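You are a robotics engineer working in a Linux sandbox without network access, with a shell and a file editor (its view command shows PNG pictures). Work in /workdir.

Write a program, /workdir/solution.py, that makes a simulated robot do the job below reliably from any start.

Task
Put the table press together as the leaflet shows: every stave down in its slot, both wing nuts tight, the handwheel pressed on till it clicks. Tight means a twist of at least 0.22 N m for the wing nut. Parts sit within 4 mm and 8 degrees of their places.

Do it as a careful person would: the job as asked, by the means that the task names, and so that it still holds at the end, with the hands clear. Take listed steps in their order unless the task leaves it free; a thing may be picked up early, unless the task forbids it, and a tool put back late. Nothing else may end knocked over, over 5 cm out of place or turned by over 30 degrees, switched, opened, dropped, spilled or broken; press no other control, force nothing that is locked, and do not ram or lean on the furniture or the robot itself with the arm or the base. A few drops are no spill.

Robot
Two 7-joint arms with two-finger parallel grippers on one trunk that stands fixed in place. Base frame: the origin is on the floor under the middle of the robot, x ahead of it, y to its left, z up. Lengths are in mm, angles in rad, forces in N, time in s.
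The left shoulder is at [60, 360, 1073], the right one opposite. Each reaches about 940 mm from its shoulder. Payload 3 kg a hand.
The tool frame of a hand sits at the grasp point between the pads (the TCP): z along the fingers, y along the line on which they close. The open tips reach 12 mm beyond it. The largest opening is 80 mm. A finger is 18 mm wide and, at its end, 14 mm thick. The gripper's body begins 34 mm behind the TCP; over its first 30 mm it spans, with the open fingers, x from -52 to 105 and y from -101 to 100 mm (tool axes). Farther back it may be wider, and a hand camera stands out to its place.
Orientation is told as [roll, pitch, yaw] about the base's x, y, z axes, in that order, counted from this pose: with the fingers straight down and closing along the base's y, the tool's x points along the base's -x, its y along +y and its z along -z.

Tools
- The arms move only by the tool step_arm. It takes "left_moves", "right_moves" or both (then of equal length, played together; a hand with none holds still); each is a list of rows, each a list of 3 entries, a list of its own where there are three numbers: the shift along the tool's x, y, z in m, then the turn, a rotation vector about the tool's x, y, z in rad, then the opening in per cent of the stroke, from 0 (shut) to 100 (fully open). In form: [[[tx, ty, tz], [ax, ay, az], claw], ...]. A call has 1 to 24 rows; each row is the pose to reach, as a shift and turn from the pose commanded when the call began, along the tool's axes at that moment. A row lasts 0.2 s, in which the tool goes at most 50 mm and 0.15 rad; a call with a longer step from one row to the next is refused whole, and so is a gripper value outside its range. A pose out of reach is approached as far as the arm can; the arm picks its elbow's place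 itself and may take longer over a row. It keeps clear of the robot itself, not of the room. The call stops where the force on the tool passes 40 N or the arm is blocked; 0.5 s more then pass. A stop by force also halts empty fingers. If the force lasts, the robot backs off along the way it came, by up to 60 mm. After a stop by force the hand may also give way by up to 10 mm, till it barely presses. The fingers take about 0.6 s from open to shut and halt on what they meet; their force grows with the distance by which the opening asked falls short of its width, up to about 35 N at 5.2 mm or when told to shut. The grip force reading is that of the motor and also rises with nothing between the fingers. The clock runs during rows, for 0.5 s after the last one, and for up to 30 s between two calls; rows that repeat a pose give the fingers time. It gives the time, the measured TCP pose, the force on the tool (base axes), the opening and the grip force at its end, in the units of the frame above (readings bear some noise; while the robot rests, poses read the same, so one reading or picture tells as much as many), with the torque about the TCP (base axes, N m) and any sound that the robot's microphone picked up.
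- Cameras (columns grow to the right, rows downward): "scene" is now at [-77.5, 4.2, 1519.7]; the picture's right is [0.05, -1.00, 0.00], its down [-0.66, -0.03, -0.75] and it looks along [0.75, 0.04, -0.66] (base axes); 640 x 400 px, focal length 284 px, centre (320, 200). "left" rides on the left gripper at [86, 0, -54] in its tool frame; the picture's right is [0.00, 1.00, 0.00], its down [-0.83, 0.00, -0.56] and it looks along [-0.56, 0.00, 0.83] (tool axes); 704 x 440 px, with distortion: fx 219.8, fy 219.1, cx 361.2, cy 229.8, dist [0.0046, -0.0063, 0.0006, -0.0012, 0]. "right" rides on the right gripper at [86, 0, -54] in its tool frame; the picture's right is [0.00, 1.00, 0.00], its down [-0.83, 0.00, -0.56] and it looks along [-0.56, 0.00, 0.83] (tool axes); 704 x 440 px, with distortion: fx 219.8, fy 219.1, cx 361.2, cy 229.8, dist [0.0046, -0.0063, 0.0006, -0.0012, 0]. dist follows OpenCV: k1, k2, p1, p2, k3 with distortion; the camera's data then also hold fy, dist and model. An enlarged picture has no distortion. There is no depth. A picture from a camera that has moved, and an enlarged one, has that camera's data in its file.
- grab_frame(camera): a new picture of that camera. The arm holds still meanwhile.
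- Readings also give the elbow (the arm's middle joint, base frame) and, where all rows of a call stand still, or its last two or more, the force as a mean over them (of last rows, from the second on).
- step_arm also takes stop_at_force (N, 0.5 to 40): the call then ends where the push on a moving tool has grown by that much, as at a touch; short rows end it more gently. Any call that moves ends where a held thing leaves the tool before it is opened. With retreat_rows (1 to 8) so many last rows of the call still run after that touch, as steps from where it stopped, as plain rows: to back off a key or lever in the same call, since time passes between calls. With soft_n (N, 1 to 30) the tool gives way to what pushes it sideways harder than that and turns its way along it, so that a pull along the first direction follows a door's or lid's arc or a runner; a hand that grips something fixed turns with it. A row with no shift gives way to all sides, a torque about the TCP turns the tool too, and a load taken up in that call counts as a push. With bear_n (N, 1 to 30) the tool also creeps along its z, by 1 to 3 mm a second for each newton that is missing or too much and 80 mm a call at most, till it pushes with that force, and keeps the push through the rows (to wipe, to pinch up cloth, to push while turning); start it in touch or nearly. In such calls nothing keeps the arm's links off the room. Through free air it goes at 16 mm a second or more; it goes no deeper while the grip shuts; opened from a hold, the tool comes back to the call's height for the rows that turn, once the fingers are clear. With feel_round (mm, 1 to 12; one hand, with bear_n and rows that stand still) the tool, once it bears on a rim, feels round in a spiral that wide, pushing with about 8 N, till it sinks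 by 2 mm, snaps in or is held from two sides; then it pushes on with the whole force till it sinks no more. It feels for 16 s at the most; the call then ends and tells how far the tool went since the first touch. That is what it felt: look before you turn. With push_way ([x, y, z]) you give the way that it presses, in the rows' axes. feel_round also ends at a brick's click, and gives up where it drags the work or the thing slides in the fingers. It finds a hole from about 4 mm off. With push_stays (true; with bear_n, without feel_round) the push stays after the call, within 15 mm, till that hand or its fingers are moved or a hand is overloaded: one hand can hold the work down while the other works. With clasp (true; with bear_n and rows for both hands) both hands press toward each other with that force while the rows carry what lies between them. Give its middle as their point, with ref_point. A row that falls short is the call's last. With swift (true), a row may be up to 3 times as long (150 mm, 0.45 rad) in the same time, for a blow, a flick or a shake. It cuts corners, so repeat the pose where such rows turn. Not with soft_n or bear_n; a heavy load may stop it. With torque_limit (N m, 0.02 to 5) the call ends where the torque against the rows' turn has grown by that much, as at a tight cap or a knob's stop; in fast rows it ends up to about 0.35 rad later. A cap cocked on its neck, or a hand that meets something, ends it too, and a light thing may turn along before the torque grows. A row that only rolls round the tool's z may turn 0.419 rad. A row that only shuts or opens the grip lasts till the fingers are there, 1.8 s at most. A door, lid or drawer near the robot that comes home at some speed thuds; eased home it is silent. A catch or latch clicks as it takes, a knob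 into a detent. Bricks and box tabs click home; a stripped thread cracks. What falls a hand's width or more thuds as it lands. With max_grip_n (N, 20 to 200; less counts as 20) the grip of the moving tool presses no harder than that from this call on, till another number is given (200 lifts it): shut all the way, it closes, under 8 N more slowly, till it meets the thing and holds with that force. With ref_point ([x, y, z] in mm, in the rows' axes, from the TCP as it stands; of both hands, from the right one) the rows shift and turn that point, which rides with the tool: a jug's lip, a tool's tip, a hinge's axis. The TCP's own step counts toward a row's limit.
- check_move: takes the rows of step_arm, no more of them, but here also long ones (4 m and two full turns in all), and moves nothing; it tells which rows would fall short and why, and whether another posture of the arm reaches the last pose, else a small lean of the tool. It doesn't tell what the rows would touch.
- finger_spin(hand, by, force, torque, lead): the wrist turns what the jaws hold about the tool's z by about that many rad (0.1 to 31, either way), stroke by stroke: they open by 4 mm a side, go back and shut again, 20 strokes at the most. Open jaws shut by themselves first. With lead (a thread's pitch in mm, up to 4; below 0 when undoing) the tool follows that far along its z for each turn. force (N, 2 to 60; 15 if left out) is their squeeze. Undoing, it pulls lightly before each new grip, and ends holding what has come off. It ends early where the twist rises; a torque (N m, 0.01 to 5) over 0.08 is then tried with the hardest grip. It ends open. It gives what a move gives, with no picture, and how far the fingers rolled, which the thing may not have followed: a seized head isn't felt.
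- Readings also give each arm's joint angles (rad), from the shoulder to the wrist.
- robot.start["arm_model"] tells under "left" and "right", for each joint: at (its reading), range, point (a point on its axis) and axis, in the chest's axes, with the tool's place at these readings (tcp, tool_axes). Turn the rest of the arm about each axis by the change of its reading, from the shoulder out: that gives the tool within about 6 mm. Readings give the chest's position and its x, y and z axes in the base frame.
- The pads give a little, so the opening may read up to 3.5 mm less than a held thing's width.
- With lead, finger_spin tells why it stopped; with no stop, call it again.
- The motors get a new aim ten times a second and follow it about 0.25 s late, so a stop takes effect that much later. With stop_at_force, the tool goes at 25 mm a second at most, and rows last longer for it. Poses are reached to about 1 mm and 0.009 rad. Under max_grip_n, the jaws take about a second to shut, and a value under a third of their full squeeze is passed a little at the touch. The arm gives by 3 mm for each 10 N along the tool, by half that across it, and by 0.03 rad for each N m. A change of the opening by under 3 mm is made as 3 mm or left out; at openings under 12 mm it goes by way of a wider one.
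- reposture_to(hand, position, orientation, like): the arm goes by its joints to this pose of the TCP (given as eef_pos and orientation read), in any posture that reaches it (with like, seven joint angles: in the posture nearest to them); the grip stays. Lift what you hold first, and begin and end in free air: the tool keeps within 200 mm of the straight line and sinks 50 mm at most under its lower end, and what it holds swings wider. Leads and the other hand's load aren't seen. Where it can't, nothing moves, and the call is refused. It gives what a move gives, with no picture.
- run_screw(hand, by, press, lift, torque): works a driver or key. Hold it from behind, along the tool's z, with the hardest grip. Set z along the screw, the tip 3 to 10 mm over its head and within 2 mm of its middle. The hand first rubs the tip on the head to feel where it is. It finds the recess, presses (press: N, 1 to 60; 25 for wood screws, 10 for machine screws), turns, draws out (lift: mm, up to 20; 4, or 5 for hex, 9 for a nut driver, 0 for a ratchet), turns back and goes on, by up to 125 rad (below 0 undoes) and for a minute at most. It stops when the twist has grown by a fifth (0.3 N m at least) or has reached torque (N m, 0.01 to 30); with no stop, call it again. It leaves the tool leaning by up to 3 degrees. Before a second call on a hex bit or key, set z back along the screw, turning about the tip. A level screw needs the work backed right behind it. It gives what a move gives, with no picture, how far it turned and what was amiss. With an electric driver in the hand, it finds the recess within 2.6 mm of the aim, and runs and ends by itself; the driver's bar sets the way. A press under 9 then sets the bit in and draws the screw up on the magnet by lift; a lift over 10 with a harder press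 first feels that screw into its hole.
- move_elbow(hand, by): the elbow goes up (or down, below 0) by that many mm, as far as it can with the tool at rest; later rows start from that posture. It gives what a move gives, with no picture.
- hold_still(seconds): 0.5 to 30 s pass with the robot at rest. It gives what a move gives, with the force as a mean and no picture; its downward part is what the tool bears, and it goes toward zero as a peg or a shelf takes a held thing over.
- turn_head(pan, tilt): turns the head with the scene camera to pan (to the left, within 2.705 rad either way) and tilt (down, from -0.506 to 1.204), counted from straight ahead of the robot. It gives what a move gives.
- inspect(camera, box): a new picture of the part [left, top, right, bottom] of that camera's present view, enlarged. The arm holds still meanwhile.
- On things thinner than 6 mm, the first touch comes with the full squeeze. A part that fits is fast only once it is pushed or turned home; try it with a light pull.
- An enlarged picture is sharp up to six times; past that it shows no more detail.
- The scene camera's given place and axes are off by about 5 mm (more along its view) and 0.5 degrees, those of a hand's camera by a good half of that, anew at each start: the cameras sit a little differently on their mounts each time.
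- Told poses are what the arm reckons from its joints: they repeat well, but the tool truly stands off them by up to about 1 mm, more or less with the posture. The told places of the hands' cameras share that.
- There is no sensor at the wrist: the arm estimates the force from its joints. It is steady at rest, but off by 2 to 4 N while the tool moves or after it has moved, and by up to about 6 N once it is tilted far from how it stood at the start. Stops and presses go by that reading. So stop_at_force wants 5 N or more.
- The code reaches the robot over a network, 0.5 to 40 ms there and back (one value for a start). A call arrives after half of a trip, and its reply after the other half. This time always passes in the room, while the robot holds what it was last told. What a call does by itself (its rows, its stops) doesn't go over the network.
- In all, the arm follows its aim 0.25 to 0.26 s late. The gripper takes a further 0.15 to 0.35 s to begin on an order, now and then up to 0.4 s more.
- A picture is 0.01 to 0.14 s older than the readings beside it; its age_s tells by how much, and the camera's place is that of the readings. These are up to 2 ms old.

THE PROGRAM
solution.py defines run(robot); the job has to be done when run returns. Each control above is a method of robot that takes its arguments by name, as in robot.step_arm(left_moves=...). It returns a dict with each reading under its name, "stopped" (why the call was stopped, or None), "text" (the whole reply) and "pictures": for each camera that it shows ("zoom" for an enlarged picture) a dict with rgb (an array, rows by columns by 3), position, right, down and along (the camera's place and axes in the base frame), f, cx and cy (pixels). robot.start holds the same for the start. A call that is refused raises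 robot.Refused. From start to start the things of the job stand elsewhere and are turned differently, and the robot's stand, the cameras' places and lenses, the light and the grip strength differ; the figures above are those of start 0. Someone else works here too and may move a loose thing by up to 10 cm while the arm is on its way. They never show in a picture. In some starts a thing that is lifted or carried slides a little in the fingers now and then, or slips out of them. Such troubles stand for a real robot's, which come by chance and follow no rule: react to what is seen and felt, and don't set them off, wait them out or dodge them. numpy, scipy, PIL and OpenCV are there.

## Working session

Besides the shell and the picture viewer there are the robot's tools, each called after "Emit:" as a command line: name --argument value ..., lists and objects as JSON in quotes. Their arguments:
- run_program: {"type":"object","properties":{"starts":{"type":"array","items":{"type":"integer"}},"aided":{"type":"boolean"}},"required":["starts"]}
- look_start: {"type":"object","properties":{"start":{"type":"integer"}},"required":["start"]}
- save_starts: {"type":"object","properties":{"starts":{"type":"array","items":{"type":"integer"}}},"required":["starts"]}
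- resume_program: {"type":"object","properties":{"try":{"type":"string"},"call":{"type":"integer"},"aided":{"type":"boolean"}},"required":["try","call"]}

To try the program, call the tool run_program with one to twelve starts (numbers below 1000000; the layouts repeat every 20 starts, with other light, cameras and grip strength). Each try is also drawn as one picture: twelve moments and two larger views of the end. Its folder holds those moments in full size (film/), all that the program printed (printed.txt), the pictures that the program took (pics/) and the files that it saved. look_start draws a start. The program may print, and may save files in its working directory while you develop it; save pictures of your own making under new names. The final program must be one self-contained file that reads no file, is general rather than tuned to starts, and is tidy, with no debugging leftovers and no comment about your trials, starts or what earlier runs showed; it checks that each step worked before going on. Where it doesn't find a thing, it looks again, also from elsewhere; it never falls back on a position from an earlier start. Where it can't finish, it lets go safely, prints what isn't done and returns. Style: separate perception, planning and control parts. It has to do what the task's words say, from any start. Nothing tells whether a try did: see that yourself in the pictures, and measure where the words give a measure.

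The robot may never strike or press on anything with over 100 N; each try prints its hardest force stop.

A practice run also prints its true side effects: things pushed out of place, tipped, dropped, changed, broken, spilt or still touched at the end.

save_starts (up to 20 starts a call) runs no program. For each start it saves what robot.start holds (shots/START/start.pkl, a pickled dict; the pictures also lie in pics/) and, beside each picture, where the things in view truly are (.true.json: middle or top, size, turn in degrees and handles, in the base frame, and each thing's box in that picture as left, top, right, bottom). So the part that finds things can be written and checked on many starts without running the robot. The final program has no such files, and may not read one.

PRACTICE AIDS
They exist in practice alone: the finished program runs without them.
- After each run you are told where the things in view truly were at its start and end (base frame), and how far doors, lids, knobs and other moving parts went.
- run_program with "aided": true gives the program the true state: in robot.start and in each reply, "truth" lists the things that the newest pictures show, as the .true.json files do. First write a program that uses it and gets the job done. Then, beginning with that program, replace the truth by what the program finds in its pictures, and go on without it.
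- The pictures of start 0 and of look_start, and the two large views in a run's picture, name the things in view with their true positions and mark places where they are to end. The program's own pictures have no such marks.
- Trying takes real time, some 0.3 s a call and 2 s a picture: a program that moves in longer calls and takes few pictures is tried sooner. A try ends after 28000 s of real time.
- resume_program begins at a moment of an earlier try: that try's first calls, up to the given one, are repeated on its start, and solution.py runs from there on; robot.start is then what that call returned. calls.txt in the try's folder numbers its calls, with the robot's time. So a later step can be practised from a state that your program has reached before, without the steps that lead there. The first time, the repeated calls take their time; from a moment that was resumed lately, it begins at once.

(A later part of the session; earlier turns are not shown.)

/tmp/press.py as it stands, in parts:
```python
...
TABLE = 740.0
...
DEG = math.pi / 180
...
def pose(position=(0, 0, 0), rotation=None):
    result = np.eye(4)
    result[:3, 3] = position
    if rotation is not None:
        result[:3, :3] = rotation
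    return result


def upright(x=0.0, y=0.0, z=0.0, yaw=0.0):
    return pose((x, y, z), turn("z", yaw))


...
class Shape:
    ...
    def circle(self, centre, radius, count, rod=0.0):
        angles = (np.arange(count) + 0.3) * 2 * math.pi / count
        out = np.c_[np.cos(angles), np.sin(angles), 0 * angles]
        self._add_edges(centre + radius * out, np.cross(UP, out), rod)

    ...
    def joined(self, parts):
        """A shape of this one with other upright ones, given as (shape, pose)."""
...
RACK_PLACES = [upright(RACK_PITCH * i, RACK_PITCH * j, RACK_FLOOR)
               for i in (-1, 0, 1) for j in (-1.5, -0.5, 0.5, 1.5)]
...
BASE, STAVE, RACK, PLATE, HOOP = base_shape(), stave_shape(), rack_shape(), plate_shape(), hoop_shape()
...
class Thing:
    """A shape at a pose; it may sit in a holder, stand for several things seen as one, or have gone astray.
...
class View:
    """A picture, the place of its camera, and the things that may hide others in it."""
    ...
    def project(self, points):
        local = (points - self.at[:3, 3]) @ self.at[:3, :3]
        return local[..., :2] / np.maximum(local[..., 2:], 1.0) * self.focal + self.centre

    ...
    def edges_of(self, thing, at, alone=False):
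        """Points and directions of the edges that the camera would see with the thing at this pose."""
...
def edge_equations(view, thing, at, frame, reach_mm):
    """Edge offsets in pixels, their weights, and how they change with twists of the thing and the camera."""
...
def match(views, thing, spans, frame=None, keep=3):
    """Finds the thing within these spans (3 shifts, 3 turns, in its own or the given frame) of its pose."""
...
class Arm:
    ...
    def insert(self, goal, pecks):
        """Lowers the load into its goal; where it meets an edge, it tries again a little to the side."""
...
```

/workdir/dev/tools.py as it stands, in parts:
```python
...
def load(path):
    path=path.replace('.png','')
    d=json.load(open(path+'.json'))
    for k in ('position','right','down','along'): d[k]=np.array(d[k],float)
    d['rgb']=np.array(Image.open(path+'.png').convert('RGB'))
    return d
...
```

```bash
cd /workdir; cat dev/log.py; grep -n "def backed_off" -A22 src/c_planning.py; grep -n "def vantage" -A25 src/c_planning.py; sed -n 215,262p runs/048_start435/calls.txt | tr '\n' ';'
```

```text
# development only: logging and state snapshots around the job
import time, pickle, os, sys
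np.set_printoptions(precision=1, suppress=True, linewidth=200)
LOG = {'calls': 0, 't0': time.time()}
def show(at): return f"{at[:3,3]}r{np.degrees(Rotation.from_matrix(at[:3,:3]).as_euler('xyz'))}"
def say(*a): print(f"[{LOG['calls']}]", *a, flush=True)
_call, _reaches, _match, _find, _plan_next, _step, _cal = Body.call, Arm.reaches, match, find, plan_next, Job.advance, calibrate
def call(self, name, **k):
    r = _call(self, name, **k); LOG['calls'] += 1; LOG['clock'] = r.get('clock', LOG.get('clock')); LOG['truth'] = r.get('truth')
    extra = r.get('heard') or ''
    if any('out of reach' in q for q in r): say('SHORT', [v for q, v in r.items() if 'out of reach' in q][0][:150])
    for q, v in r.items():
        if 'leant' in q or 'hardest' in q or isinstance(v, str) and q != 'text' and 'leant' in v: say('LEANT', q, str(v)[:160])
    if name == 'move_elbow': say('  move_elbow', k, np.array(r[k['hand'] + '_elbow']), r['stopped'] or '')
    if name == 'step_arm' and (r['stopped'] and 'changed by as' not in r['stopped'] or extra):
        s = 'left' if 'left_moves' in k else 'right'
        say('STOP', (r['stopped'] or '')[:70], extra, 'F', np.array(r[s + '_wrist_force']), 'p', np.array(r[s + '_eef_pos']), 'w', r[s + '_gripper_width'])
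    return r
def reaches(self, poses):
    ok = _reaches(self, poses); LOG['calls'] += 1
    if not ok and LOG.get('short') != show(poses[-1]):
        LOG['short'] = show(poses[-1]); say('falls short', self.side, show(self.aim), show(poses[-1]), self.reading('joint angles').round(2).tolist(), str(LOG['check'].get(self.side + ' hand would fall short'))[:260])
    return ok
_ask = Body.ask
def ask(self, name, **k):
    r = _ask(self, name, **k)
    if name == 'check_move': LOG['check'] = r
    if name == 'reposture_to': s = k['hand']; say('  reposture', s, np.round(self.reply[s + '_joint angles'], 1), '->', np.round(r[s + '_joint angles'], 1), r['stopped'] or '')
    return r
Body.ask = ask
def match(view, thing, spans, frame=None, keep=3):
    m = _match(view, thing, spans, frame, keep)
    if not LOG.get('quiet'): say(f'  see {thing.shape.name} d{show(inverse(thing.at) @ m.at)} s={m.support:.2f} n={m.count}')
    return m
_held = match_held; HELD = []
def match_held(view, thing, tool):
    LOG['quiet'] = 1; m = _held(view, thing, tool); LOG['quiet'] = 0
    HELD.append(dict(call=LOG['calls'], name=thing.shape.name, at=thing.at, tool=tool, cam=view.at, found=m.at, support=m.support, truth=LOG.get('truth'),
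                     screens=[(t.shape.name, t.at) for t in view.screens_of(thing)][:-1], width=view.screens[-1].shape.solids[0, 1] * 2 - 14))
    pickle.dump(HELD, open('held.pkl', 'wb'))
    say(f'  held {thing.shape.name} d{show(inverse(thing.at) @ m.at)} s={m.support:.2f} n={m.count}', true_of(thing.shape, m.at)); return m
def true_of(shape, at):
    c = carry(at, np.array([0, 0, (shape.balls[:, 2].max() + shape.balls[:, 2].min()) / 2]))
    T = [t for t in LOG.get('truth') or [] if t['name'] == shape.name]
    if not T: return ''
    t = min(T, key=lambda t: np.linalg.norm(t['centre'] - c))
    return f"TRUE-est {t['centre'] - c} " + str({k: v for k, v in t.items() if k not in ('name', 'centre', 'box', 'size', 'boxes')})[:90]
def find(thing, looks):
    LOG['quiet'] = 1; ms = _find(thing, looks); LOG['quiet'] = 0; m = ms[0]
    say(f'  find {thing.shape.name} {show(m.at)} s={m.support:.2f} n={m.count}'); return ms
_fallen = find_fallen
def find_fallen(thing, views, area, likely):
    pickle.dump(dict(name=thing.shape.name, area=area, likely=likely, truth=LOG.get('truth'), screens=[(t.shape.name, t.at) for t in views[-1].screens_of(thing)],
                     views=[(v.picture, v.at, v.screens[-1].at if v.screens[-1].shape.name == 'fingers' else None) for v in views]), open(f"fallen{LOG['calls']}.pkl", 'wb'))
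    t0 = time.time(); LOG['quiet'] = 1; m = _fallen(thing, views, area, likely); LOG['quiet'] = 0
    say(f'  fallen {thing.shape.name} {show(m.at)} s={m.support:.2f} n={m.count} views={len(views)} {time.time()-t0:.0f}s', true_of(thing.shape, m.at)); return m
_view = View.__init__
def view_init(self, picture, *a): _view(self, picture, *a); self.picture = picture
View.__init__ = view_init
def calibrate(*a):
    LOG['quiet'] = 1; r = _cal(*a); LOG['quiet'] = 0; say('calib', show(r[0]), show(r[1])); return r
def plan_next(things, parts, goals):
    t0 = time.time(); t = _plan_next(things, parts, goals)
    say('plan', t and f"{t.side} {t.thing.shape.name} at {t.start[:2,3]} h{t.grip.tool[2,3]:.0f} tilt {np.degrees(math.acos(-t.grip.tool[2,2])):.0f} lean {t.goal.lean/DEG:.0f} cost {t.cost:.0f}" + ('' if t.goals is goals else f' {"DRAG" if t.dragged else "RELAY"} w{t.grip.width} {show(t.goal.at)}'), f'{time.time()-t0:.0f}s')
    return t
def traced(cls, name, after):
    old = getattr(cls, name)
    def new(self, *a, **k):
        r = old(self, *a, **k); say(' ', name, after(self, r, *a)); return r
    setattr(cls, name, new)
_open = Arm.set_opening
def set_opening(self, o, **k):
    _open(self, o, **k)
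    if o == 0: say('  shut w=', self.width, 'F', self.reading('wrist_force'))
Arm.set_opening = set_opening
traced(Arm, 'sink', lambda s, r, *a: f'{r} ' + (f"{(s.tool @ s.load.grip - LOG['goal'].at)[:3,3]}" if s.load and 'goal' in LOG else ''))
traced(Arm, 'adopt', lambda s, r, *a: f'{s.side} {a[0]}')
_feel = Arm.feel_length
def feel(self, goal):
    before = self.load.grip; _feel(self, goal); say('  feel_length', (inverse(before) @ self.load.grip)[:3, 3])
Arm.feel_length = feel
traced(Arm, 'wiggle', lambda s, r, *a: a)
traced(Arm, 'twist_about', lambda s, r, *a: f'{r:.2f} w={s.width}')
_insert = Arm.insert
def insert(self, goal, p): LOG['goal'] = goal; return _insert(self, goal, p)
_init = Setback.__init__
def setback(self, *a):
    _init(self, *a); say('SETBACK', *a)
    LOG['setbacks'] = LOG.get('setbacks', 0) + 1
    if LOG['setbacks'] > MAX_SETBACKS or time.time() - LOG['t0'] > MAX_REAL: raise SystemExit
MAX_SETBACKS = 7
SHAPES = {s.name: s for s in (BASE, STAVE, RACK, PLATE, HOOP, HEAD, BOARD, WASHER, NUT, WHEEL, LEAFLET)}
def snapshot(job):
    T = job.things; ix = lambda t: None if t is None else T.index(t)
    return dict(things=[(t.shape.name, t.at, ix(t.holder)) for t in T], tight=[ix(v) for v in job.tight], lenses=job.body.lenses,
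                scene=job.body.scene_mount, arms={s: (a.mount, a.aim, a.opening) for s, a in job.body.arms.items()}, bias={s: a.bias for s, a in job.body.arms.items()}, calls=LOG['calls'])
def restore(job, d):
    T = job.things; T += [Thing(SHAPES[n], at) for n, at, _ in d['things']]
    for t, (_, _, h) in zip(T, d['things']): t.holder = None if h is None else T[h]
    job.tight = [T[v] for v in d.get('tight', [])]; job.body.lenses = d['lenses']; job.body.scene_mount = d['scene']; LOG['calls'] = d['calls']
    for s, a in job.body.arms.items(): a.mount, a.aim, a.opening = d['arms'][s]; a.bias = d.get('bias', {}).get(s, np.zeros(3))
_open_steps = Job.open_steps
Job.open_steps = lambda self: [s for s in _open_steps(self) if [t[0] for t in STEPS].index(s[0]) not in SKIP]
MAX_REAL = 3600
def step(self):
    name = self.open_steps()[0][0]
    if STOP_AT and STOP_AT in name or time.time() - LOG['t0'] > MAX_REAL: say('TIME/STOP'); raise SystemExit
    k = [s[0] for s in STEPS].index(name)
    if k > LOG.get('k', -1): LOG['k'] = k; pickle.dump(snapshot(self), open(f'state{k}.pkl', 'wb'))
    say(f"=== {k} {name} clock={LOG.get('clock')} real={time.time()-LOG['t0']:.0f}")
    return _step(self)
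Body.call, Arm.reaches, Arm.insert, Job.advance, Setback.__init__ = call, reaches, insert, step, setback
CPU = {}
def timed(name, f):
    def g(*a, **k):
        t = time.process_time()
        try: return f(*a, **k)
        finally: CPU[name] = CPU.get(name, 0) + time.process_time() - t
    return g
plan_next, match, find, find_fallen, plan_posture = (timed(n, f) for n, f in (('plan', plan_next), ('match', match), ('find', find), ('fallen', find_fallen), ('posture', plan_posture)))
Arm.follow_route = timed('route', Arm.follow_route)
def run(robot):
    job = Job(robot)
    if RESUME: restore(job, pickle.load(open(RESUME, 'rb'))); job.scout.survey = lambda: None
    try: job.run()
    except SystemExit: pass
    say(f"end clock={LOG.get('clock')} real={time.time()-LOG['t0']:.0f} cpu={time.process_time():.0f}", {k: round(v) for k, v in CPU.items()})
    print('.' * int(os.environ.get('PAD', 3000)))
199:def backed_off(room, side, tool, opening):
200-    """A pose a little behind this one, from which the hand's camera sees what lies below it."""
201-    least = min(room.clearance(side, tool, opening) - 1, 15)
202-    for back in (65, 45, 25):
203-        poses = [tool @ upright(z=-back * share) for share in (1, 0.66, 0.33)]
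204-        if all(room.clearance(side, p, opening) >= least and reach_left(side, p) > 5 for p in poses):
205-            return poses[0]
206-    return tool
207-
208-
209-@dataclass
210-class Grip:
211-    """A way to hold a part: the tool's pose in the part's frame, and the opening to approach with."""
212-    tool: np.ndarray
213-    opening: float
214-    width: float
215-    cost: float = 0.0
216-
217-
218-def tilts(most, step=5):
219-    return np.arange(-most, most + 1, step) * DEG
220-
221-
190:def vantage(room, side, target, distance, yaw, elevation):
191-    """The pose nearest to such a look that the arm reaches with room to spare, if there is one."""
192-    for lower, back in sorted(product(range(7), range(5)), key=sum):
193-        tool = look_pose(target, distance, yaw * (1 - back / 5), elevation - lower * 5 * DEG)
194-        if reach_left(side, tool) > 12 and room.clearance(side, tool, 80) > 25:
195-            return tool
196-    return None
197-
198-
199-def backed_off(room, side, tool, opening):
200-    """A pose a little behind this one, from which the hand's camera sees what lies below it."""
201-    least = min(room.clearance(side, tool, opening) - 1, 15)
202-    for back in (65, 45, 25):
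203-        poses = [tool @ upright(z=-back * share) for share in (1, 0.66, 0.33)]
204-        if all(room.clearance(side, p, opening) >= least and reach_left(side, p) > 5 for p in poses):
205-            return poses[0]
206-    return tool
207-
208-
209-@dataclass
210-class Grip:
211-    """A way to hold a part: the tool's pose in the part's frame, and the opening to approach with."""
212-    tool: np.ndarray
213-    opening: float
214-    width: float
215-    cost: float = 0.0
215 376.5 s step_arm;216 376.5 s inspect;217 392.8 s check_move;218 397.1 s step_arm;219 398.6 s step_arm;220 401.1 s reposture_to;221 401.1 s check_move;222 407.7 s step_arm;223 407.7 s inspect;224 408.5 s inspect;225 409.1 s check_move;226 412.5 s step_arm;227 412.5 s inspect;228 412.6 s inspect;229 412.6 s inspect;230 422.6 s reposture_to;231 422.6 s check_move;232 423.6 s step_arm;233 423.6 s inspect;234 423.7 s check_move;235 426.5 s step_arm;236 426.5 s inspect;237 426.6 s check_move;238 430.3 s step_arm;239 435.0 s reposture_to;240 435.0 s check_move;241 436.4 s step_arm;242 436.4 s inspect;243 465.3 s check_move;244 471.4 s step_arm;245 471.4 s inspect;246 472.1 s inspect;247 472.6 s check_move;248 476.7 s step_arm;249 476.7 s inspect;250 476.8 s inspect;251 476.8 s inspect;252 485.9 s reposture_to;253 485.9 s check_move;254 487.2 s step_arm;255 487.2 s inspect;256 487.2 s check_move;257 489.4 s step_arm;258 489.4 s inspect;259 489.4 s check_move;260 493.1 s step_arm;261 498.4 s reposture_to;262 498.4 s check_move;
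```

```bash
cd /workdir; cat src/d_control.py
```

```text
# =============================================================================
# Control: the arms, the grippers and the cameras
# =============================================================================

class Setback(Exception):
    """A step didn't go as planned."""


PARKS = {"left": tool_pose((420, 470, 1120), 0), "right": tool_pose((420, -470, 1120), 0)}
READY = {"left": tool_pose((620, 430, 1100), 0), "right": tool_pose((620, -430, 1100), 0)}
USUAL_JOINTS = [0.0, 0.1, 0.0, 1.7, 0.0, 1.4, 0.0]
PECKS = 1.1 * np.array([
    [(0, 0), (1, 0), (-1, 0), (0, 1), (0, -1)],
    [(0, 0), (2, 0.7), (-2, -0.7), (2, -0.7), (-2, 0.7)],
    [(0, 2), (0, -2), (3.5, 0), (-3.5, 0), (0, 0)]])
CREEP, SLOW = 0.035, 0.1
FORK_OPENING, TWIST_WANTED = 23.0, 0.5


class Arm:
    """One arm with its gripper and its camera."""

    def __init__(self, body, side):
        self.body, self.side = body, side
        self.opening = 80.0
        self.mount = np.eye(4)
        self.bias = np.zeros(3)
        self.load = None
        self.aim = self.tool

    def reading(self, name):
        return np.array(self.body.reply[f"{self.side}_{name}"])

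    @property
    def tool(self):
        rotation = Rotation.from_euler("xyz", self.reading("orientation")).as_matrix() @ FINGERS_DOWN
        return pose(self.reading("eef_pos") + self.bias, rotation)

    @property
    def width(self):
        return float(self.reading("gripper_width"))

    @property
    def downward(self):
        return (-UP @ self.aim[:3, :3]).tolist()

    @property
    def holding(self):
        return bool(self.load) and abs(self.width - self.load.width) < 3

    @property
    def parked(self):
        return gap_between(self.aim, PARKS[self.side]) < 20

    @property
    def contorted(self):
        """Whether the elbow has drifted from over the line between shoulder and wrist, where the plans have it."""
        joints, shoulder = self.reading("joint angles"), SHOULDERS[self.side]
        across = unit(np.cross(wrist_of(self.side, self.aim)[0] - shoulder, UP))
        return abs(joints[0]) > 1.5 or abs(joints[2]) > 1.7 or abs(across @ (self.reading("elbow") - shoulder)) > 70

    def adopt(self, shift):
        """From now on adds a shift to this arm's own reckoning, so that both arms agree on where things are."""
        self.bias, self.aim = self.bias + shift, shifted(self.aim, shift)

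    def twist_about(self, point):
        """The torque on the tool about the upright line through this point, in N m."""
        lever = (self.tool[:3, 3] - point) / 1000
        return float((self.reading("torque") + np.cross(lever, self.reading("wrist_force")))[2])

    def look(self, points, things):
        if self.load:
            self.load.thing.at = self.tool @ self.load.grip
        picture = self.body.zoom(self.side, self.tool @ CAMERA_IN_TOOL, points)
        picture = dict(picture, position=picture["position"] + self.bias)
        return View(picture, self.mount, things + [Thing(fingers_shape(round(self.width)), self.tool)])

    def rows(self, poses):
        rows, turned = [], np.zeros(3)
        for step in inverse(self.aim) @ np.array(poses):
            short = Rotation.from_matrix(step[:3, :3]).as_rotvec()
            turned = min((short, short - 2 * math.pi * unit(short)), key=lambda way: np.linalg.norm(way - turned))
            rows.append([(step[:3, 3] / 1000).tolist(), turned.tolist(), self.opening / 0.8])
        return {f"{self.side}_moves": rows}

    def play(self, poses, **options):
        """Runs through the poses, a row each; tells whether it was stopped or fell short."""
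        while poses:
            count = next((k for k, p in enumerate(poses[:24]) if k and angle_between(self.aim, p) > 2.6), 24)
            rows, poses = poses[:count], poses[count:]
            reply = self.body.call("step_arm", **self.rows(rows), **options)
            short = any("out of reach" in key for key in reply)
            self.aim = self.tool if reply["stopped"] or short else rows[-1]
            if self.load and not self.holding:
                raise Setback(f"the {self.load.thing.shape.name} slipped out of the fingers")
            if reply["stopped"] or gap_between(self.aim, rows[-1]) + 100 * angle_between(self.aim, rows[-1]) > 8:
                return True
        return False

    def reaches(self, poses):
        poses = poses[::-math.ceil(len(poses) / 24)][::-1]
        return f"{self.side} hand would fall short" not in self.body.ask("check_move", **self.rows(poses))

    def glide(self, *corners, pace=1.0, **options):
        return self.play(sampled(self.side, [self.aim, *corners], 48 * pace, 0.14 * pace), **options)

    def move(self, *corners, pace=1.0, **options):
        """A glide that is to meet nothing; the reckoned aim is then drawn toward where the tool is read to be."""
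        if self.glide(*corners, pace=pace, **options):
            raise Setback(f"the {self.side} hand was stopped on its way")
        tool = self.tool
        far = gap_between(tool, self.aim) > 1.6 or angle_between(tool, self.aim) > 0.013
        self.aim = between(self.side, self.aim, tool, [1.0 if far else 0.2])[0]

    def obstacles(self, things):
        return others(things, self.load.thing) if self.load else things

    def follow_route(self, things, end):
        """Goes to a pose by a way that is free of the things; tells whether there was one."""
        room = Room(self.obstacles(things))
        for corners in room.routes(self.side, self.aim, end, max(self.opening, self.width), self.load):
            if self.reaches(sampled(self.side, [self.aim, *corners], 48, 0.14)):
                self.move(*corners)
                return True
        return False

    def get_ready(self, things):
        """Takes the arm's usual posture, high over its own side of the table."""
        ready = READY[self.side]
        if not self.parked and not self.follow_route(things, ready):
            self.rise(max(ready[2, 3] - self.aim[2, 3], 0))
            near = [thing for thing in self.obstacles(things) if thing.shape is not LEAFLET]
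            if lowest_point(self.aim, 80, self.load) < Room(near).balls[:, 2].max() + 60:
                return
        self.body.call("reposture_to", hand=self.side, position=ready[:3, 3].tolist(), orientation=[0, 0, 0],
                       like=USUAL_JOINTS)
        self.aim = self.tool

    def travel(self, things, end):
        if self.parked:
            self.get_ready(things)
        if not self.follow_route(things, end):
            self.get_ready(things)
            if not self.follow_route(things, end):
                raise Setback(f"the {self.side} hand finds no free way")

    def bring(self, point, target):
        """Shifts the tool so that a point of its frame comes as near to the target as the motors allow."""
        self.play([shifted(self.tool, target - carry(self.tool, point))] * 2)

    def set_opening(self, opening, **options):
        self.opening = float(np.clip(opening, 0, 80))
        self.play([self.aim], **options)

    def grasp(self, thing, tool, grip):
        """Comes down around a part and shuts the fingers on it; if they land on it, they try a little to the side."""
        for aside in (0, 4.5, -4.5):
            aimed = tool @ upright(y=aside)
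            if aside:
                self.move(raised(self.aim, 6), raised(aimed, (self.aim - aimed)[2, 3] + 6), pace=SLOW)
            if not self.glide(aimed, pace=SLOW, stop_at_force=12) or gap_between(self.tool, aimed) < 3.5:
                break
        else:
            raise Setback(f"the fingers met something beside the {thing.shape.name}")
        if aside:
            self.move(tool, pace=SLOW, stop_at_force=12)
        self.set_opening(0)
        if abs(self.width - grip.width + 0.6) > 2.5:
            self.set_opening(grip.opening)
            raise Setback(f"the fingers missed the {thing.shape.name}")
        short = carry(inverse(self.tool), tool[:3, 3]) * (1, 0, 1)
        self.load = Load(thing, shifted(inverse(grip.tool), short), self.width, grip.opening)

    def release(self, opening=None):
        load, self.load = self.load, None
        load.thing.at = self.tool @ load.grip
        self.set_opening(opening or load.opening)

    def rise(self, height):
        """Goes straight up, as far as the arm can, gently at first."""
        self.glide(raised(self.aim, min(height, 15)), pace=0.2)
        self.glide(raised(self.aim, max(height - 15, 0)), pace=0.5)

    def sink(self, depth, force=8):
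        """Creeps straight down until something pushes back; tells whether it did."""
        return self.glide(raised(self.tool, -depth), pace=CREEP, stop_at_force=force)

    def wiggle(self, width):
        """Rocks the tool to and fro in all directions while it presses down lightly."""
        top = self.tool
        self.play([pose(top[:3, 3] + width * math.sin(k * math.pi / 4) * turn("z", k * math.pi / 12)[:, 0] - 2 * UP,
                        turn("z", 0.01 * width * math.sin(1.1 * k)) @ top[:3, :3]) for k in range(24)])

    def height_over(self, goal):
        return (self.tool @ self.load.grip - goal.at)[2, 3]

    def feel_length(self, goal):
        """Sets a stave's foot on the rim of its slot, which tells how far it has slid in the fingers."""
        across = unit(goal.at[:3, 1] * (1, 1, 0))
        aside = 3.5 * across * math.copysign(1, across @ goal.at[:3, 2])
        above = raised(shifted(goal.at @ inverse(self.load.grip), aside), max(self.height_over(goal), 0) + goal.entry)
        self.move(raised(self.aim, (above - self.aim)[2, 3]), above, pace=0.2)
        if self.sink(self.height_over(goal) + 12):
            self.load.grip = self.load.grip @ upright(z=(goal.entry - self.height_over(goal)) / goal.at[2, 2])
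        self.move(raised(self.aim, 4), pace=SLOW)

    def insert(self, goal, pecks):
        """Lowers the load into its goal; where it meets an edge, it tries again a little to the side."""
        doubtful = 0 if self.load.slid else 1
        for count, peck in enumerate(pecks):
            if self.load.thing.shape is STAVE and count == doubtful:
                self.feel_length(goal)
            home = goal.at @ inverse(self.load.grip)
            across = unit(home[:3, 1] * (1, 1, 0))
            aside = peck @ (np.cross(across, UP), across) + (goal.entry + 3) * UP
            self.play([shifted(home, aside)] * 2)
            self.bring(self.load.grip[:3, 3], goal.at[:3, 3] + aside)
            self.sink(self.height_over(goal) + 7)
            if self.load.thing.shape is NUT and self.height_over(goal) > goal.slack / 2:
                self.play([self.aim] * 2, bear_n=8, feel_round=4, push_way=self.downward)
                self.aim = self.tool
            for width in (1.0, 1.6, 2.2):
                if goal.slack < self.height_over(goal) < goal.entry - 2:
                    self.wiggle(width)
                    self.sink(self.height_over(goal) + 7)
            if self.height_over(goal) <= max(goal.slack, goal.entry / 2):
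                return True
            self.glide(raised(self.aim, max(goal.entry - self.height_over(goal), 0) + 3), pace=SLOW)
        return False

    def shove(self, tool, shift):
        """Shut fingertips come down behind a part, or on it, and take it along."""
        self.glide(tool, pace=CREEP, stop_at_force=10)
        if gap_between(self.tool, tool) < 4.5:
            self.glide(shifted(tool, shift), pace=CREEP, stop_at_force=14)
            self.glide(shifted(self.aim, 2 * UP - 4 * unit(shift)), pace=SLOW)
        self.rise(45)

    def press_till_click(self):
        clicks = self.body.clicks
        for force in (20, 28, 36):
            self.sink(30, force)
            if self.body.clicks > clicks:
                return True
        return False

    def crank(self, poses):
        """Shut fingers go round a wing nut and push it along, till it stops them twice at the same place."""
        self.move(poses[0], pace=SLOW, stop_at_force=10)
        done, stops = 0, [-math.inf]
        while done < len(poses) and (len(stops) < 2 or stops[-1] - stops[-2] > 2):
            rows = poses[done:done + 20]
            if self.play(rows, stop_at_force=11):
                stops.append(done + int(np.argmin([gap_between(self.tool, row) for row in rows])))
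                done = max(stops[-1] - 3, 0)
                self.play(poses[done:stops[-1] + 1][::-1])
            else:
                done += len(rows)
        self.move(raised(self.aim, 30), pace=0.3)

    def twist(self, poses, centre):
        """Open fingers turn both wings of a nut, step by step; tells whether the twist got high enough."""
        self.move(poses[0], pace=SLOW, stop_at_force=10)
        twists = [self.twist_about(centre)]
        for k in range(1, len(poses)):
            self.play([poses[k]] * 2)
            twists.append(self.twist_about(centre))
            spread = self.width - FORK_OPENING
            tight = spread > 4.2 or k > 5 and np.mean(twists[-2:]) - np.mean(twists[:4]) >= TWIST_WANTED
            if tight:
                break
        self.play(poses[max(k - 5, 0):k][::-1])
        self.move(raised(self.aim, 35), pace=0.3)
        return tight


class Body:
    """The robot, with its latest readings."""

    def __init__(self, robot):
        self.robot = robot
        self.reply = dict(robot.start)
        self.arms = {side: Arm(self, side) for side in SHOULDERS}
        self.lenses = dict(robot.start["pictures"])
        self.scene_mount = np.eye(4)
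        self.clicks = 0

    def ask(self, name, **arguments):
        try:
            return getattr(self.robot, name)(**arguments)
        except self.robot.Refused as refusal:
            raise Setback(f"{name} was refused ({refusal})") from refusal

    def call(self, name, **arguments):
        reply = self.ask(name, **arguments)
        self.reply.update(reply)
        self.clicks += bool(re.search("snap|click", str(reply.get("heard"))))
        return reply

    def use(self, side, things):
        """Gives that arm in a good posture, with the other one out of the way."""
        for arm in self.arms.values():
            if arm.side != side and not arm.parked:
                arm.travel(things, PARKS[arm.side])
        if side and self.arms[side].contorted:
            self.arms[side].get_ready(things)
        return self.arms.get(side)

    def align_scene_camera(self, seen, true):
        """Corrects the way the scene camera looks, given points as it saw them and as they truly are."""
        told = camera_pose(self.lenses["scene"])
        rays = [unit(carry(inverse(told), np.array(points))) for points in (true, seen)]
        self.scene_mount = pose(rotation=Rotation.align_vectors(*rays)[0].as_matrix()) @ self.scene_mount

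    def look(self, points, things):
        picture = self.zoom("scene", camera_pose(self.lenses["scene"]), points)
        return View(picture, self.scene_mount, things)

    def zoom(self, camera, at, points):
        """An enlarged picture that shows these points, from a camera that stands at this pose."""
        lens = self.lenses[camera]
        size = np.array(lens["rgb"].shape[1::-1], float)
        seen = carry(inverse(at), points)
        pixels = seen[:, :2] / np.maximum(seen[:, 2:], 20) * lens["f"] + (lens["cx"], lens["cy"])
        low, high = np.clip(pixels.min(0), 0, size), np.clip(pixels.max(0), 0, size)
        half = size / 2 * np.clip(((high - low) / size).max(), 1 / 6, 0.9)
        middle = np.clip((low + high) / 2, half, size - half)
        box = np.round(np.r_[middle - half, middle + half]).astype(int).tolist()
        return self.call("inspect", camera=camera, box=box)["pictures"]["zoom"]
```

```bash
cd /workdir; sed -n 330,564p src/b_perception.py; grep -n "class Bench" -A95 src/c_planning.py src/a_geometry.py | cut -d- -f3- | head -130
```

```text
    shifts = np.stack(np.meshgrid(*(np.arange(-half, half, step) for half in halves), 0), -1).reshape(-1, 3)
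    for middle, rest in product(middles, RESTS[thing.shape.name]):
        scale = view.pixels_per_mm(middle)
        if scale < 12 and view.holds(view.project(middle), -60 * scale):
            scores = view.scores(thing, shifted(rest, middle), shifts, step, bare)
            yield scores.max(), shifted(rest, middle + shifts[scores.argmax()]), [view]


def distinct(hits, thing, count, apart):
    """The best few hits that differ from one another, each as a thing at that pose and its views."""
    chosen = []
    for _, at, views in sorted(hits, key=lambda hit: -hit[0]):
        guess = Thing(thing.shape, at, includes=(thing, *thing.includes))
        if all(np.linalg.norm(guess.centre - other.centre) + 3 * apart * angle_between(at, other.at) > apart
               for other, _ in chosen):
            chosen.append((guess, views))
        if len(chosen) == count:
            break
    return chosen


def find(thing, looks):
    """Matches, the best first, for a thing that may be anywhere on the areas that these views show."""
    hits = [hit for view, area in looks for hit in search(view, thing, area)]
    matches = [match(views, guess, (7, 7, 2, 0.01, 0.01, 0.1), pose(guess.centre), keep=1)
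               for guess, views in distinct(hits, thing, 6, 20)]
    return sorted([Match(thing.at), *matches], key=lambda m: -m.support * m.count ** 0.5)


TIPS = Rotation.from_rotvec([np.zeros(3)] + [
    angle * DEG * turn("z", heading * DEG)[:, 0]
    for angle in (6, 12, 20, 30, 42, 56, 70) for heading in range(0, 360, 45)]).as_matrix()


def landings(shape, things, middle, half, step):
    """How a part may lie on a tile with the things on it: at each spot, tipped so that its centre is lowest.

    Gives poses with the part's centre at the origin, each with the places for that centre.
    """
    count = math.ceil((half + shape.radius) / step) + 1
    marks = np.arange(-count, count + 1) * step
    grid = np.stack(np.meshgrid(marks, marks, 0, indexing="ij"), -1).reshape(-1, 3)
    tops = [thing.place[2] + thing.shape.tops(carry(inverse(level(thing.at)), middle + grid), step / 2)
            for thing in things]
    relief = np.maximum(np.max(tops, 0), TABLE)
    spots = np.flatnonzero(np.abs(grid).max(1) <= half)
    balls = shape.balls[::math.ceil(len(shape.balls) / 130)]
    for rest in RESTS_AFTER_FALL[shape.name]:
        heading = turn("z", math.atan2(*(rest[1::-1, 2] + 0.01 * rest[1::-1, 0])))
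        rotations = heading @ TIPS @ heading.T @ rest[:3, :3]
        heights = np.array([(relief[spots[:, None] + np.round(arms[:, :2] / step).astype(int) @ (len(marks), 1)]
                             - arms[:, 2] + balls[:, 3]).max(1)
                            for arms in (balls[:, :3] - shape.centre) @ rotations.transpose(0, 2, 1)])
        lowest = (heights + 0.3 * (np.arange(len(TIPS)) > 0)[:, None]).argmin(0)
        flat = TABLE + carry(rest, shape.centre)[2]
        for k, height, kept in [(k, heights[k], lowest == k) for k in np.unique(lowest)] + [
                (0, np.full(len(spots), flat), (lowest > 0) | (heights[0] > flat + 2))]:
            if kept.any():
                places = np.c_[(middle + grid[spots])[:, :2], height]
                yield pose(-rotations[k] @ shape.centre, rotations[k]), places[kept]


def landing_hits(views, thing, known, area, step=4.0):
    """Poses, with scores, in which a part may have landed on an area."""
    middles, halves = tiles_of(area, 135)
    for middle in middles:
        for at, places in landings(thing.shape, known, middle, max(halves), step):
            usual = np.median(places, 0)
            scores = sum(view.scores(thing, shifted(at, usual), places - usual, step) for view in views)
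            yield scores.max(), shifted(at, places[scores.argmax()]), views


def stave_hits(views, woods, thing, area, step=4.0):
    """Poses, with scores, in which a stave fills the space where the views agree on its tint."""
    low = np.array([area[0][0] - 60, area[1][0] - 60, TABLE - 2 * step])
    sizes = np.ceil(np.array([np.ptp(area[0]) + 120, np.ptp(area[1]) + 120, 170]) / step).astype(int)
    cells = low + step * np.indices(sizes).reshape(3, -1).T
    votes = np.array([view.read(wood, view.project(cells)) for view, wood in zip(views, woods)])
    seeds = np.flatnonzero(((votes > 0).sum(0) > 1) & (cells[:, 2] >= TABLE))
    votes[:, seeds] = [view.votes(wood, cells[seeds], thing) for view, wood in zip(views, woods)]
    worth = np.maximum((votes > 0).sum(0) ** 2 - 5 * (votes < 0).sum(0), -2) - 20 * (cells[:, 2] < TABLE) - 0.5
    body, chance = STAVE_BODY - STAVE.centre, np.random.default_rng(0)

    def score(centres, turns):
        spots = np.round((centres[:, None] + body @ turns.as_matrix().transpose(0, 2, 1) - low) / step).astype(int)
        return worth[np.ravel_multi_index(spots.T, sizes, mode="clip")].mean(0)

    if not (worth > 1).any():
        return []
    centres = chance.choice(cells[worth > 1], 20000, p=worth[worth > 1] / worth[worth > 1].sum())
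    turns = Rotation.from_quat(chance.normal(size=(len(centres), 4)))
    best = np.argsort(-score(centres, turns))[:300]
    centres, turns = centres[best], turns[best]
    for spread in np.geomspace(8, 1, 60):
        twists = chance.normal(size=(len(centres), 6)) * (0.4, 0.4, 1, 0.01, 0.01, 0.06) * spread
        tries = centres + turns.apply(twists[:, :3]), turns * Rotation.from_rotvec(twists[:, 3:])
        better = (score(*tries) > score(centres, turns))[:, None]
        centres = np.where(better, tries[0], centres)
        turns = Rotation.from_quat(np.where(better, tries[1].as_quat(), turns.as_quat()))
    return [(value, pose(centre, rotation) @ pose(-STAVE.centre), views)
            for value, centre, rotation in zip(score(centres, turns), centres, turns.as_matrix())]


def settled(shape, at):
    """A measured pose; if it is next to one of rest on the table, then that."""
    at = at @ STAVE_FLIPPED if shape is STAVE and at[2, 2] < 0 else at
    rest = max(RESTS_AFTER_FALL[shape.name], key=lambda rest: rest[2, :3] @ at[2, :3])
    swing = Rotation.align_vectors([UP], [at[:3, :3] @ rest[2, :3]])[0]
    flat = shifted(shape.lying(swing.as_matrix() @ at[:3, :3]), (*carry(at, shape.centre)[:2], TABLE))
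    return flat if swing.magnitude() < 5 * DEG and abs((flat - at)[2] @ np.r_[shape.centre, 1]) < 3.5 else at


def find_fallen(thing, views, area, likely):
    """The best match for a part that may lie anyhow on an area or on the things there, or at a likely pose."""
    known = views[0].screens_of(thing)
    for view in views:
        view.overlook(known)
    swing, woods = min(7 / thing.shape.radius, 0.35), []
    if thing.shape is STAVE:
        spans, woods = (6, 6, 7, swing, swing, 0.45), [view.wood(known) for view in views]
        best = distinct(stave_hits(views, woods, thing, area), thing, 3, 12)
        guesses = [replace(guess, at=at) for guess, _ in best for at in spun(guess.at, 8)[:4]]
    else:
        spans = (4, 4, 5, swing, swing, 0.55 if thing.shape is WHEEL else swing)
        guesses = [guess for guess, _ in distinct(landing_hits(views, thing, known, area), thing, 14, 12)]
    guesses += [guess for guess, _ in distinct([(0, at, views) for at in likely], thing, len(likely), 3)]
    matches = [match(views, guess, spans, pose(guess.centre, guess.at[:3, :3]), keep=1) for guess in guesses]
    for found in matches if woods else ():
        tints = [view.votes(wood, carry(found.at, STAVE_BODY), thing) for view, wood in zip(views, woods)]
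        found.support += 0.4 * (np.mean(tints) - 0.35)

    def clarity(found):
        total = 0.0
        for view in views:
            points, ways = view.edges_of(thing, found.at)
            if len(points):
                pixels, reach = view.project(points), 0.8 * view.pixels_per_mm(points[0])
                total += len(points) * view.likeness(pixels, view.project(points + ways) - pixels, reach)
        return total / (found.count + 1)

    best = max(matches, key=lambda m: clarity(m) * math.sqrt(m.count) * max(m.support, 0), default=Match(thing.at))
    return replace(best, at=settled(thing.shape, best.at), support=min(best.support, clarity(best) + 0.2))


def calibrate(views, thing, close_up):
    """The pose of a fixed thing that a hand's camera saw in several views, and how that camera sits on its mount.

    The close-up shows the hand's own pads.  The unknowns are twists: of the thing, of the mount,
    and for each view a small one for the arm's own error.
    """
    pads = Thing(PADS, close_up.told @ inverse(CAMERA_IN_TOOL))
    close_up.screens = []
    shift = (pads.at - match([close_up], pads, (8, 8, 8, 0.001, 0.001, 0.001)).at)[:3, 3] @ close_up.told[:3, :3]
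    mount, wobbles = np.r_[shift, 0, 0, 0], np.zeros((len(views), 6))
    for view in views:
        view.at = view.told @ pose(shift)
    at = match(views[:1], thing, (36, 36, 3, 0.01, 0.01, 0.06)).at
    starts = [match([view], replace(thing, at=at), (7, 7, 4, 0.01, 0.01, 0.04)).at for view in views]
    springs = np.diag(np.r_[[10.0] * 3, 0.002, 0.002, 0.1, [3.0] * 3, [0.005] * 3,
                            np.tile([0.3] * 3 + [0.0007] * 3, len(views))] ** -2.0)
    for reach in (None, 1.5, 1.0, 0.7, 0.7, 0.7):
        close_up.at = moved(close_up.told, mount, close_up.told)
        offsets, weights, slopes = edge_equations(close_up, pads, pads.at, pads.at, 0.7)
        blocks = [(offsets, weights / 4, np.pad(slopes[:, 6:], ((0, 0), (6, wobbles.size))))]
        for k, view in enumerate(views):
            view.at = moved(view.told, mount + wobbles[k], view.told)
            offsets, weights, slopes = edge_equations(view, thing, at if reach else starts[k], at, reach or 0.7)
            if not reach:
                gap = inverse(at) @ starts[k]
                offsets = offsets + slopes[:, :6] @ np.r_[gap[:3, 3], Rotation.from_matrix(gap[:3, :3]).as_rotvec()]
            blocks.append((offsets, weights, np.c_[slopes, np.kron(np.eye(len(views))[k], slopes[:, 6:])]))
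        offsets, weights, slopes = map(np.concatenate, zip(*blocks))
        strain = np.r_[0, 0, 0, Rotation.from_matrix(at[:3, :3]).as_rotvec()[:2], 0, mount, wobbles.ravel()]
        scaled = slopes.T * weights / 4
        step = np.linalg.solve(scaled @ slopes + springs, scaled @ offsets - springs @ strain)
        at, mount, wobbles = moved(at, step[:6], at), mount + step[6:12], wobbles + step[12:].reshape(-1, 6)
    return at, moved(np.eye(4), mount, np.eye(4))


class Bench:
    """What stands on the table, as it was last seen."""

    def __init__(self):
        self.things = []

    def all(self, shape):
        return [thing for thing in self.things if thing.shape is shape]

    def one(self, shape):
        return self.all(shape)[0]

    @property
    def base(self):
        return self.one(BASE)

    def loose(self):
        return [thing for thing in self.things if not thing.holder and thing.shape not in (BASE, LEAFLET)]

    def held_by(self, holder):
        return [thing for thing in self.things if thing.holder is holder]

    def seats(self, shape):
        """The holders that take parts of a shape, each with a pose for one."""
        seats = [(self.base, self.base.at @ place) for _, kind, place in STEPS if kind is shape]
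        return seats + [(self.one(RACK), self.one(RACK).at @ place) for place in RACK_PLACES if shape is STAVE]

    def seated(self, shape, place):
        """The part that sits at a place of the base, if there is one."""
        return next((part for part in self.held_by(self.base)
                     if part.shape is shape and part.sits_in(self.base.at @ place)), None)

    def lodge(self, part, at):
        """Notes where a part was seen, and what holds it there.  The handwheel is held only once it has clicked."""
        part.at, part.holder, part.astray = at, None, False
        for holder, seat in self.seats(part.shape):
            if part.sits_in(seat) and part.shape is not WHEEL:
                part.at, part.holder = seat if holder.shape is RACK else at, holder

    def add(self, shape, at):
        holder = Thing(shape, at)
        self.things += [holder] + [Thing(part, at @ place, holder) for part, place in STOCK.get(shape, ())]

    def put(self, thing, at):
        """Notes a thing's new pose; what it holds goes along."""
        change = at @ inverse(thing.at)
        for other in [thing, *self.held_by(thing)]:
            other.at = change @ other.at

    def whole(self, thing):
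        """A rack or board together with the parts on it; any other thing by itself."""
        if thing.shape not in STOCK:
            return thing
        parts = self.held_by(thing)
        shape = thing.shape.joined([(part.shape, inverse(thing.at) @ part.at) for part in parts])
        return Thing(shape, thing.at, includes=(thing, *parts))
```

Emit:
save_starts --starts '[435]'

```text
shots/435: start.pkl, pics/000_scene.true.json, pics/000_right.true.json, pics/000_left.true.json
```

```bash
cd /workdir; python3 dev/build.py -; python3 - <<'E'
import json
for t in json.load(open('shots/435/pics/000_scene.true.json')) if isinstance(json.load(open('shots/435/pics/000_scene.true.json')),list) else json.load(open('shots/435/pics/000_scene.true.json')).get('things',[]):
    print({k:v for k,v in t.items() if k!='box'})
E
grep -n "RACK\b\|RACK_PLACES\|^STOCK" src/a_geometry.py; sed -n '/^def rack/,/^$/p' src/a_geometry.py; ls runs/048_start435/pics | sed -n '/^2[0-9][0-9]_.*png/p;/^3[0-3][0-9]_.*png/p' | tr '\n' ' '; cat runs/048_start435/pics/255_zoom.json
```

```text
{'name': 'strainer plate', 'centre': [688.0, 507.0, 754.0], 'size': [106.0, 106.0, 28.0], 'yaw': -101.0, 'tilt': 0, 'foot_top_z': [740.0, 768.0]}
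{'name': 'hoop', 'centre': [884.0, 303.0, 755.0], 'size': [150.0, 150.0, 31.0], 'yaw': -124.0, 'tilt': 0, 'foot_top_z': [740.0, 771.0]}
{'name': 'press head', 'centre': [898.0, -148.0, 797.0], 'size': [236.0, 104.0, 114.0], 'yaw': -95.0, 'tilt': 0, 'foot_top_z': [740.0, 854.0]}
{'name': 'stave', 'centre': [618.0, 393.0, 798.0], 'size': [9.0, 25.0, 100.0], 'yaw': -94.0, 'tilt': 0, 'foot_top_z': [748.0, 848.0]}
{'name': 'stave', 'centre': [615.0, 348.0, 798.0], 'size': [9.0, 25.0, 100.0], 'yaw': -94.0, 'tilt': 0, 'foot_top_z': [748.0, 848.0]}
{'name': 'stave', 'centre': [611.0, 302.0, 798.0], 'size': [9.0, 25.0, 100.0], 'yaw': -94.0, 'tilt': 0, 'foot_top_z': [748.0, 848.0]}
{'name': 'stave', 'centre': [608.0, 256.0, 798.0], 'size': [9.0, 25.0, 100.0], 'yaw': -94.0, 'tilt': 0, 'foot_top_z': [748.0, 848.0]}
{'name': 'stave', 'centre': [664.0, 390.0, 798.0], 'size': [9.0, 25.0, 100.0], 'yaw': -94.0, 'tilt': 0, 'foot_top_z': [748.0, 848.0]}
{'name': 'stave', 'centre': [661.0, 344.0, 798.0], 'size': [9.0, 25.0, 100.0], 'yaw': -94.0, 'tilt': 0, 'foot_top_z': [748.0, 848.0]}
{'name': 'stave', 'centre': [657.0, 298.0, 798.0], 'size': [9.0, 25.0, 100.0], 'yaw': -94.0, 'tilt': 0, 'foot_top_z': [748.0, 848.0]}
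{'name': 'stave', 'centre': [654.0, 253.0, 798.0], 'size': [9.0, 25.0, 100.0], 'yaw': -94.0, 'tilt': 0, 'foot_top_z': [748.0, 848.0]}
{'name': 'stave', 'centre': [710.0, 387.0, 798.0], 'size': [9.0, 25.0, 100.0], 'yaw': -94.0, 'tilt': 0, 'foot_top_z': [748.0, 848.0]}
{'name': 'stave', 'centre': [706.0, 341.0, 798.0], 'size': [9.0, 25.0, 100.0], 'yaw': -94.0, 'tilt': 0, 'foot_top_z': [748.0, 848.0]}
{'name': 'stave', 'centre': [703.0, 295.0, 798.0], 'size': [9.0, 25.0, 100.0], 'yaw': -94.0, 'tilt': 0, 'foot_top_z': [748.0, 848.0]}
{'name': 'stave', 'centre': [700.0, 249.0, 798.0], 'size': [9.0, 25.0, 100.0], 'yaw': -94.0, 'tilt': 0, 'foot_top_z': [748.0, 848.0]}
{'name': 'washer', 'centre': [641.0, -140.0, 762.0], 'size': [26.0, 26.0, 4.0], 'yaw': -75.0, 'tilt': 0, 'foot_top_z': [760.0, 764.0]}
279:RACK_PLACES = [upright(RACK_PITCH * i, RACK_PITCH * j, RACK_FLOOR)
287:    for place in RACK_PLACES:
399:BASE, STAVE, RACK, PLATE, HOOP = base_shape(), stave_shape(), rack_shape(), plate_shape(), hoop_shape()
403:STOCK = {
404:    RACK: [(STAVE, place) for place in RACK_PLACES],
def rack_shape():
    shape = Shape("rack")
    shape.block((0, 0, RACK_TOP / 2), (66.6, 95, RACK_TOP / 2), edges=14, pitch=14)
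    mouth = np.array([[-13, -5, 0], [13, -5, 0], [13, 5, 0], [-13, 5, 0]])
    for place in RACK_PLACES:
        shape.outline(carry(level(place, RACK_TOP), mouth), 2)
    return shape

202_zoom.png 206_zoom.png 216_zoom.png 224_zoom.png 227_zoom.png 234_zoom.png 237_zoom.png 247_zoom.png 255_zoom.png 256_zoom.png 259_zoom.png 260_zoom.png 261_zoom.png 266_zoom.png 269_zoom.png 275_zoom.png 279_zoom.png 280_zoom.png 283_zoom.png 284_zoom.png 285_zoom.png 289_zoom.png 292_zoom.png 299_zoom.png 303_zoom.png 304_zoom.png 307_zoom.png 308_zoom.png 309_zoom.png 313_zoom.png 316_zoom.png 323_zoom.png 327_zoom.png 329_zoom.png 336_zoom.png 339_zoom.png {"position": [466.0, 361.0, 875.7], "right": [0.0738, 0.9973, -0.0044], "down": [0.1061, -0.0034, 0.9944], "along": [0.9917, -0.0739, -0.1061], "f": 422.1, "cx": 412.4, "cy": 420.0, "age_s": 0.044}
```

```bash
cd /workdir; cat > /tmp/r435.py <<'E'
import sys; sys.path.insert(0,'/tmp')
from press import *
import json
from PIL import Image
np.set_printoptions(precision=2, suppress=True)
def pic(k):
    p=f'/workdir/runs/048_start435/pics/{k}_zoom'
    d=json.load(open(p+'.json')); d['rgb']=np.array(Image.open(p+'.png').convert('RGB')); d['position']=np.array(d['position']); return d
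rack=Thing(RACK, upright(659,321.3,TABLE,-4*DEG))
print([p[:2,3] for p in RACK_PLACES])
out=[]
for k in (255,256,279,280,303,304,327,329):
    v=View(pic(k),np.eye(4),[])
    for name,sel in (('6',lambda p:p[1,3]>0),):
        whole=Thing(RACK.joined([(STAVE,p) for p in RACK_PLACES if sel(p)]),rack.at)
        m=match([v],whole,(22,22,1,0.005,0.005,0.1),pose(whole.place))
        m2=match([v],whole,(8,8,4,0.01,0.01,0.1),pose(whole.place))
        print(k,name,round(m.support,2),m.count,m.at[:3,3],round(m2.support,2),m2.at[:3,3], v.faint)
    im=pic(k)['rgb'][:,:,::-1].copy()
    pts,_=v.edges_of(whole,m.at); _,w,_=edge_equations(v,whole,m.at,m.at,1.6)
    for q,ww in zip(v.project(pts),w): cv2.circle(im,tuple(int(a) for a in q),2,(0,255,0) if ww>0.4 else (0,255,255) if ww>0.2 else (0,0,255),-1)
    out.append(im)
cv2.imwrite('/tmp/e1.png',np.vstack([np.hstack(out[0:2]),np.hstack(out[6:8])]))
E
python3 /tmp/r435.py
```

```text
[array([-46., -69.]), array([-46., -23.]), array([-46.,  23.]), array([-46.,  69.]), array([  0., -69.]), array([  0., -23.]), array([ 0., 23.]), array([ 0., 69.]), array([ 46., -69.]), array([ 46., -23.]), array([46., 23.]), array([46., 69.])]
255 6 0.63 344 [661.57 323.85 740.27] 0.74 [661.2  323.41 740.77] 1.5783891677856445
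256 6 0.59 344 [660.2  323.59 740.45] 0.74 [660.4  323.28 741.11] 1.6423815488815308
279 6 0.63 345 [661.28 323.39 740.4 ] 0.71 [660.07 322.96 740.89] 1.602364182472229
280 6 0.55 344 [660.13 323.22 740.37] 0.61 [660.21 323.01 741.5 ] 1.725182294845581
303 6 0.65 345 [661.25 323.38 740.26] 0.76 [660.22 322.85 740.82] 1.635573387145996
304 6 0.58 345 [661.49 323.42 740.26] 0.7 [660.49 322.82 740.8 ] 1.6756700277328491
327 6 0.64 345 [661.56 323.7  740.29] 0.77 [660.44 323.1  740.86] 1.5957101583480835
329 6 0.53 252 [659.84 323.71 740.3 ] 0.73 [660.26 323.3  741.29] 1.8464125394821167
```

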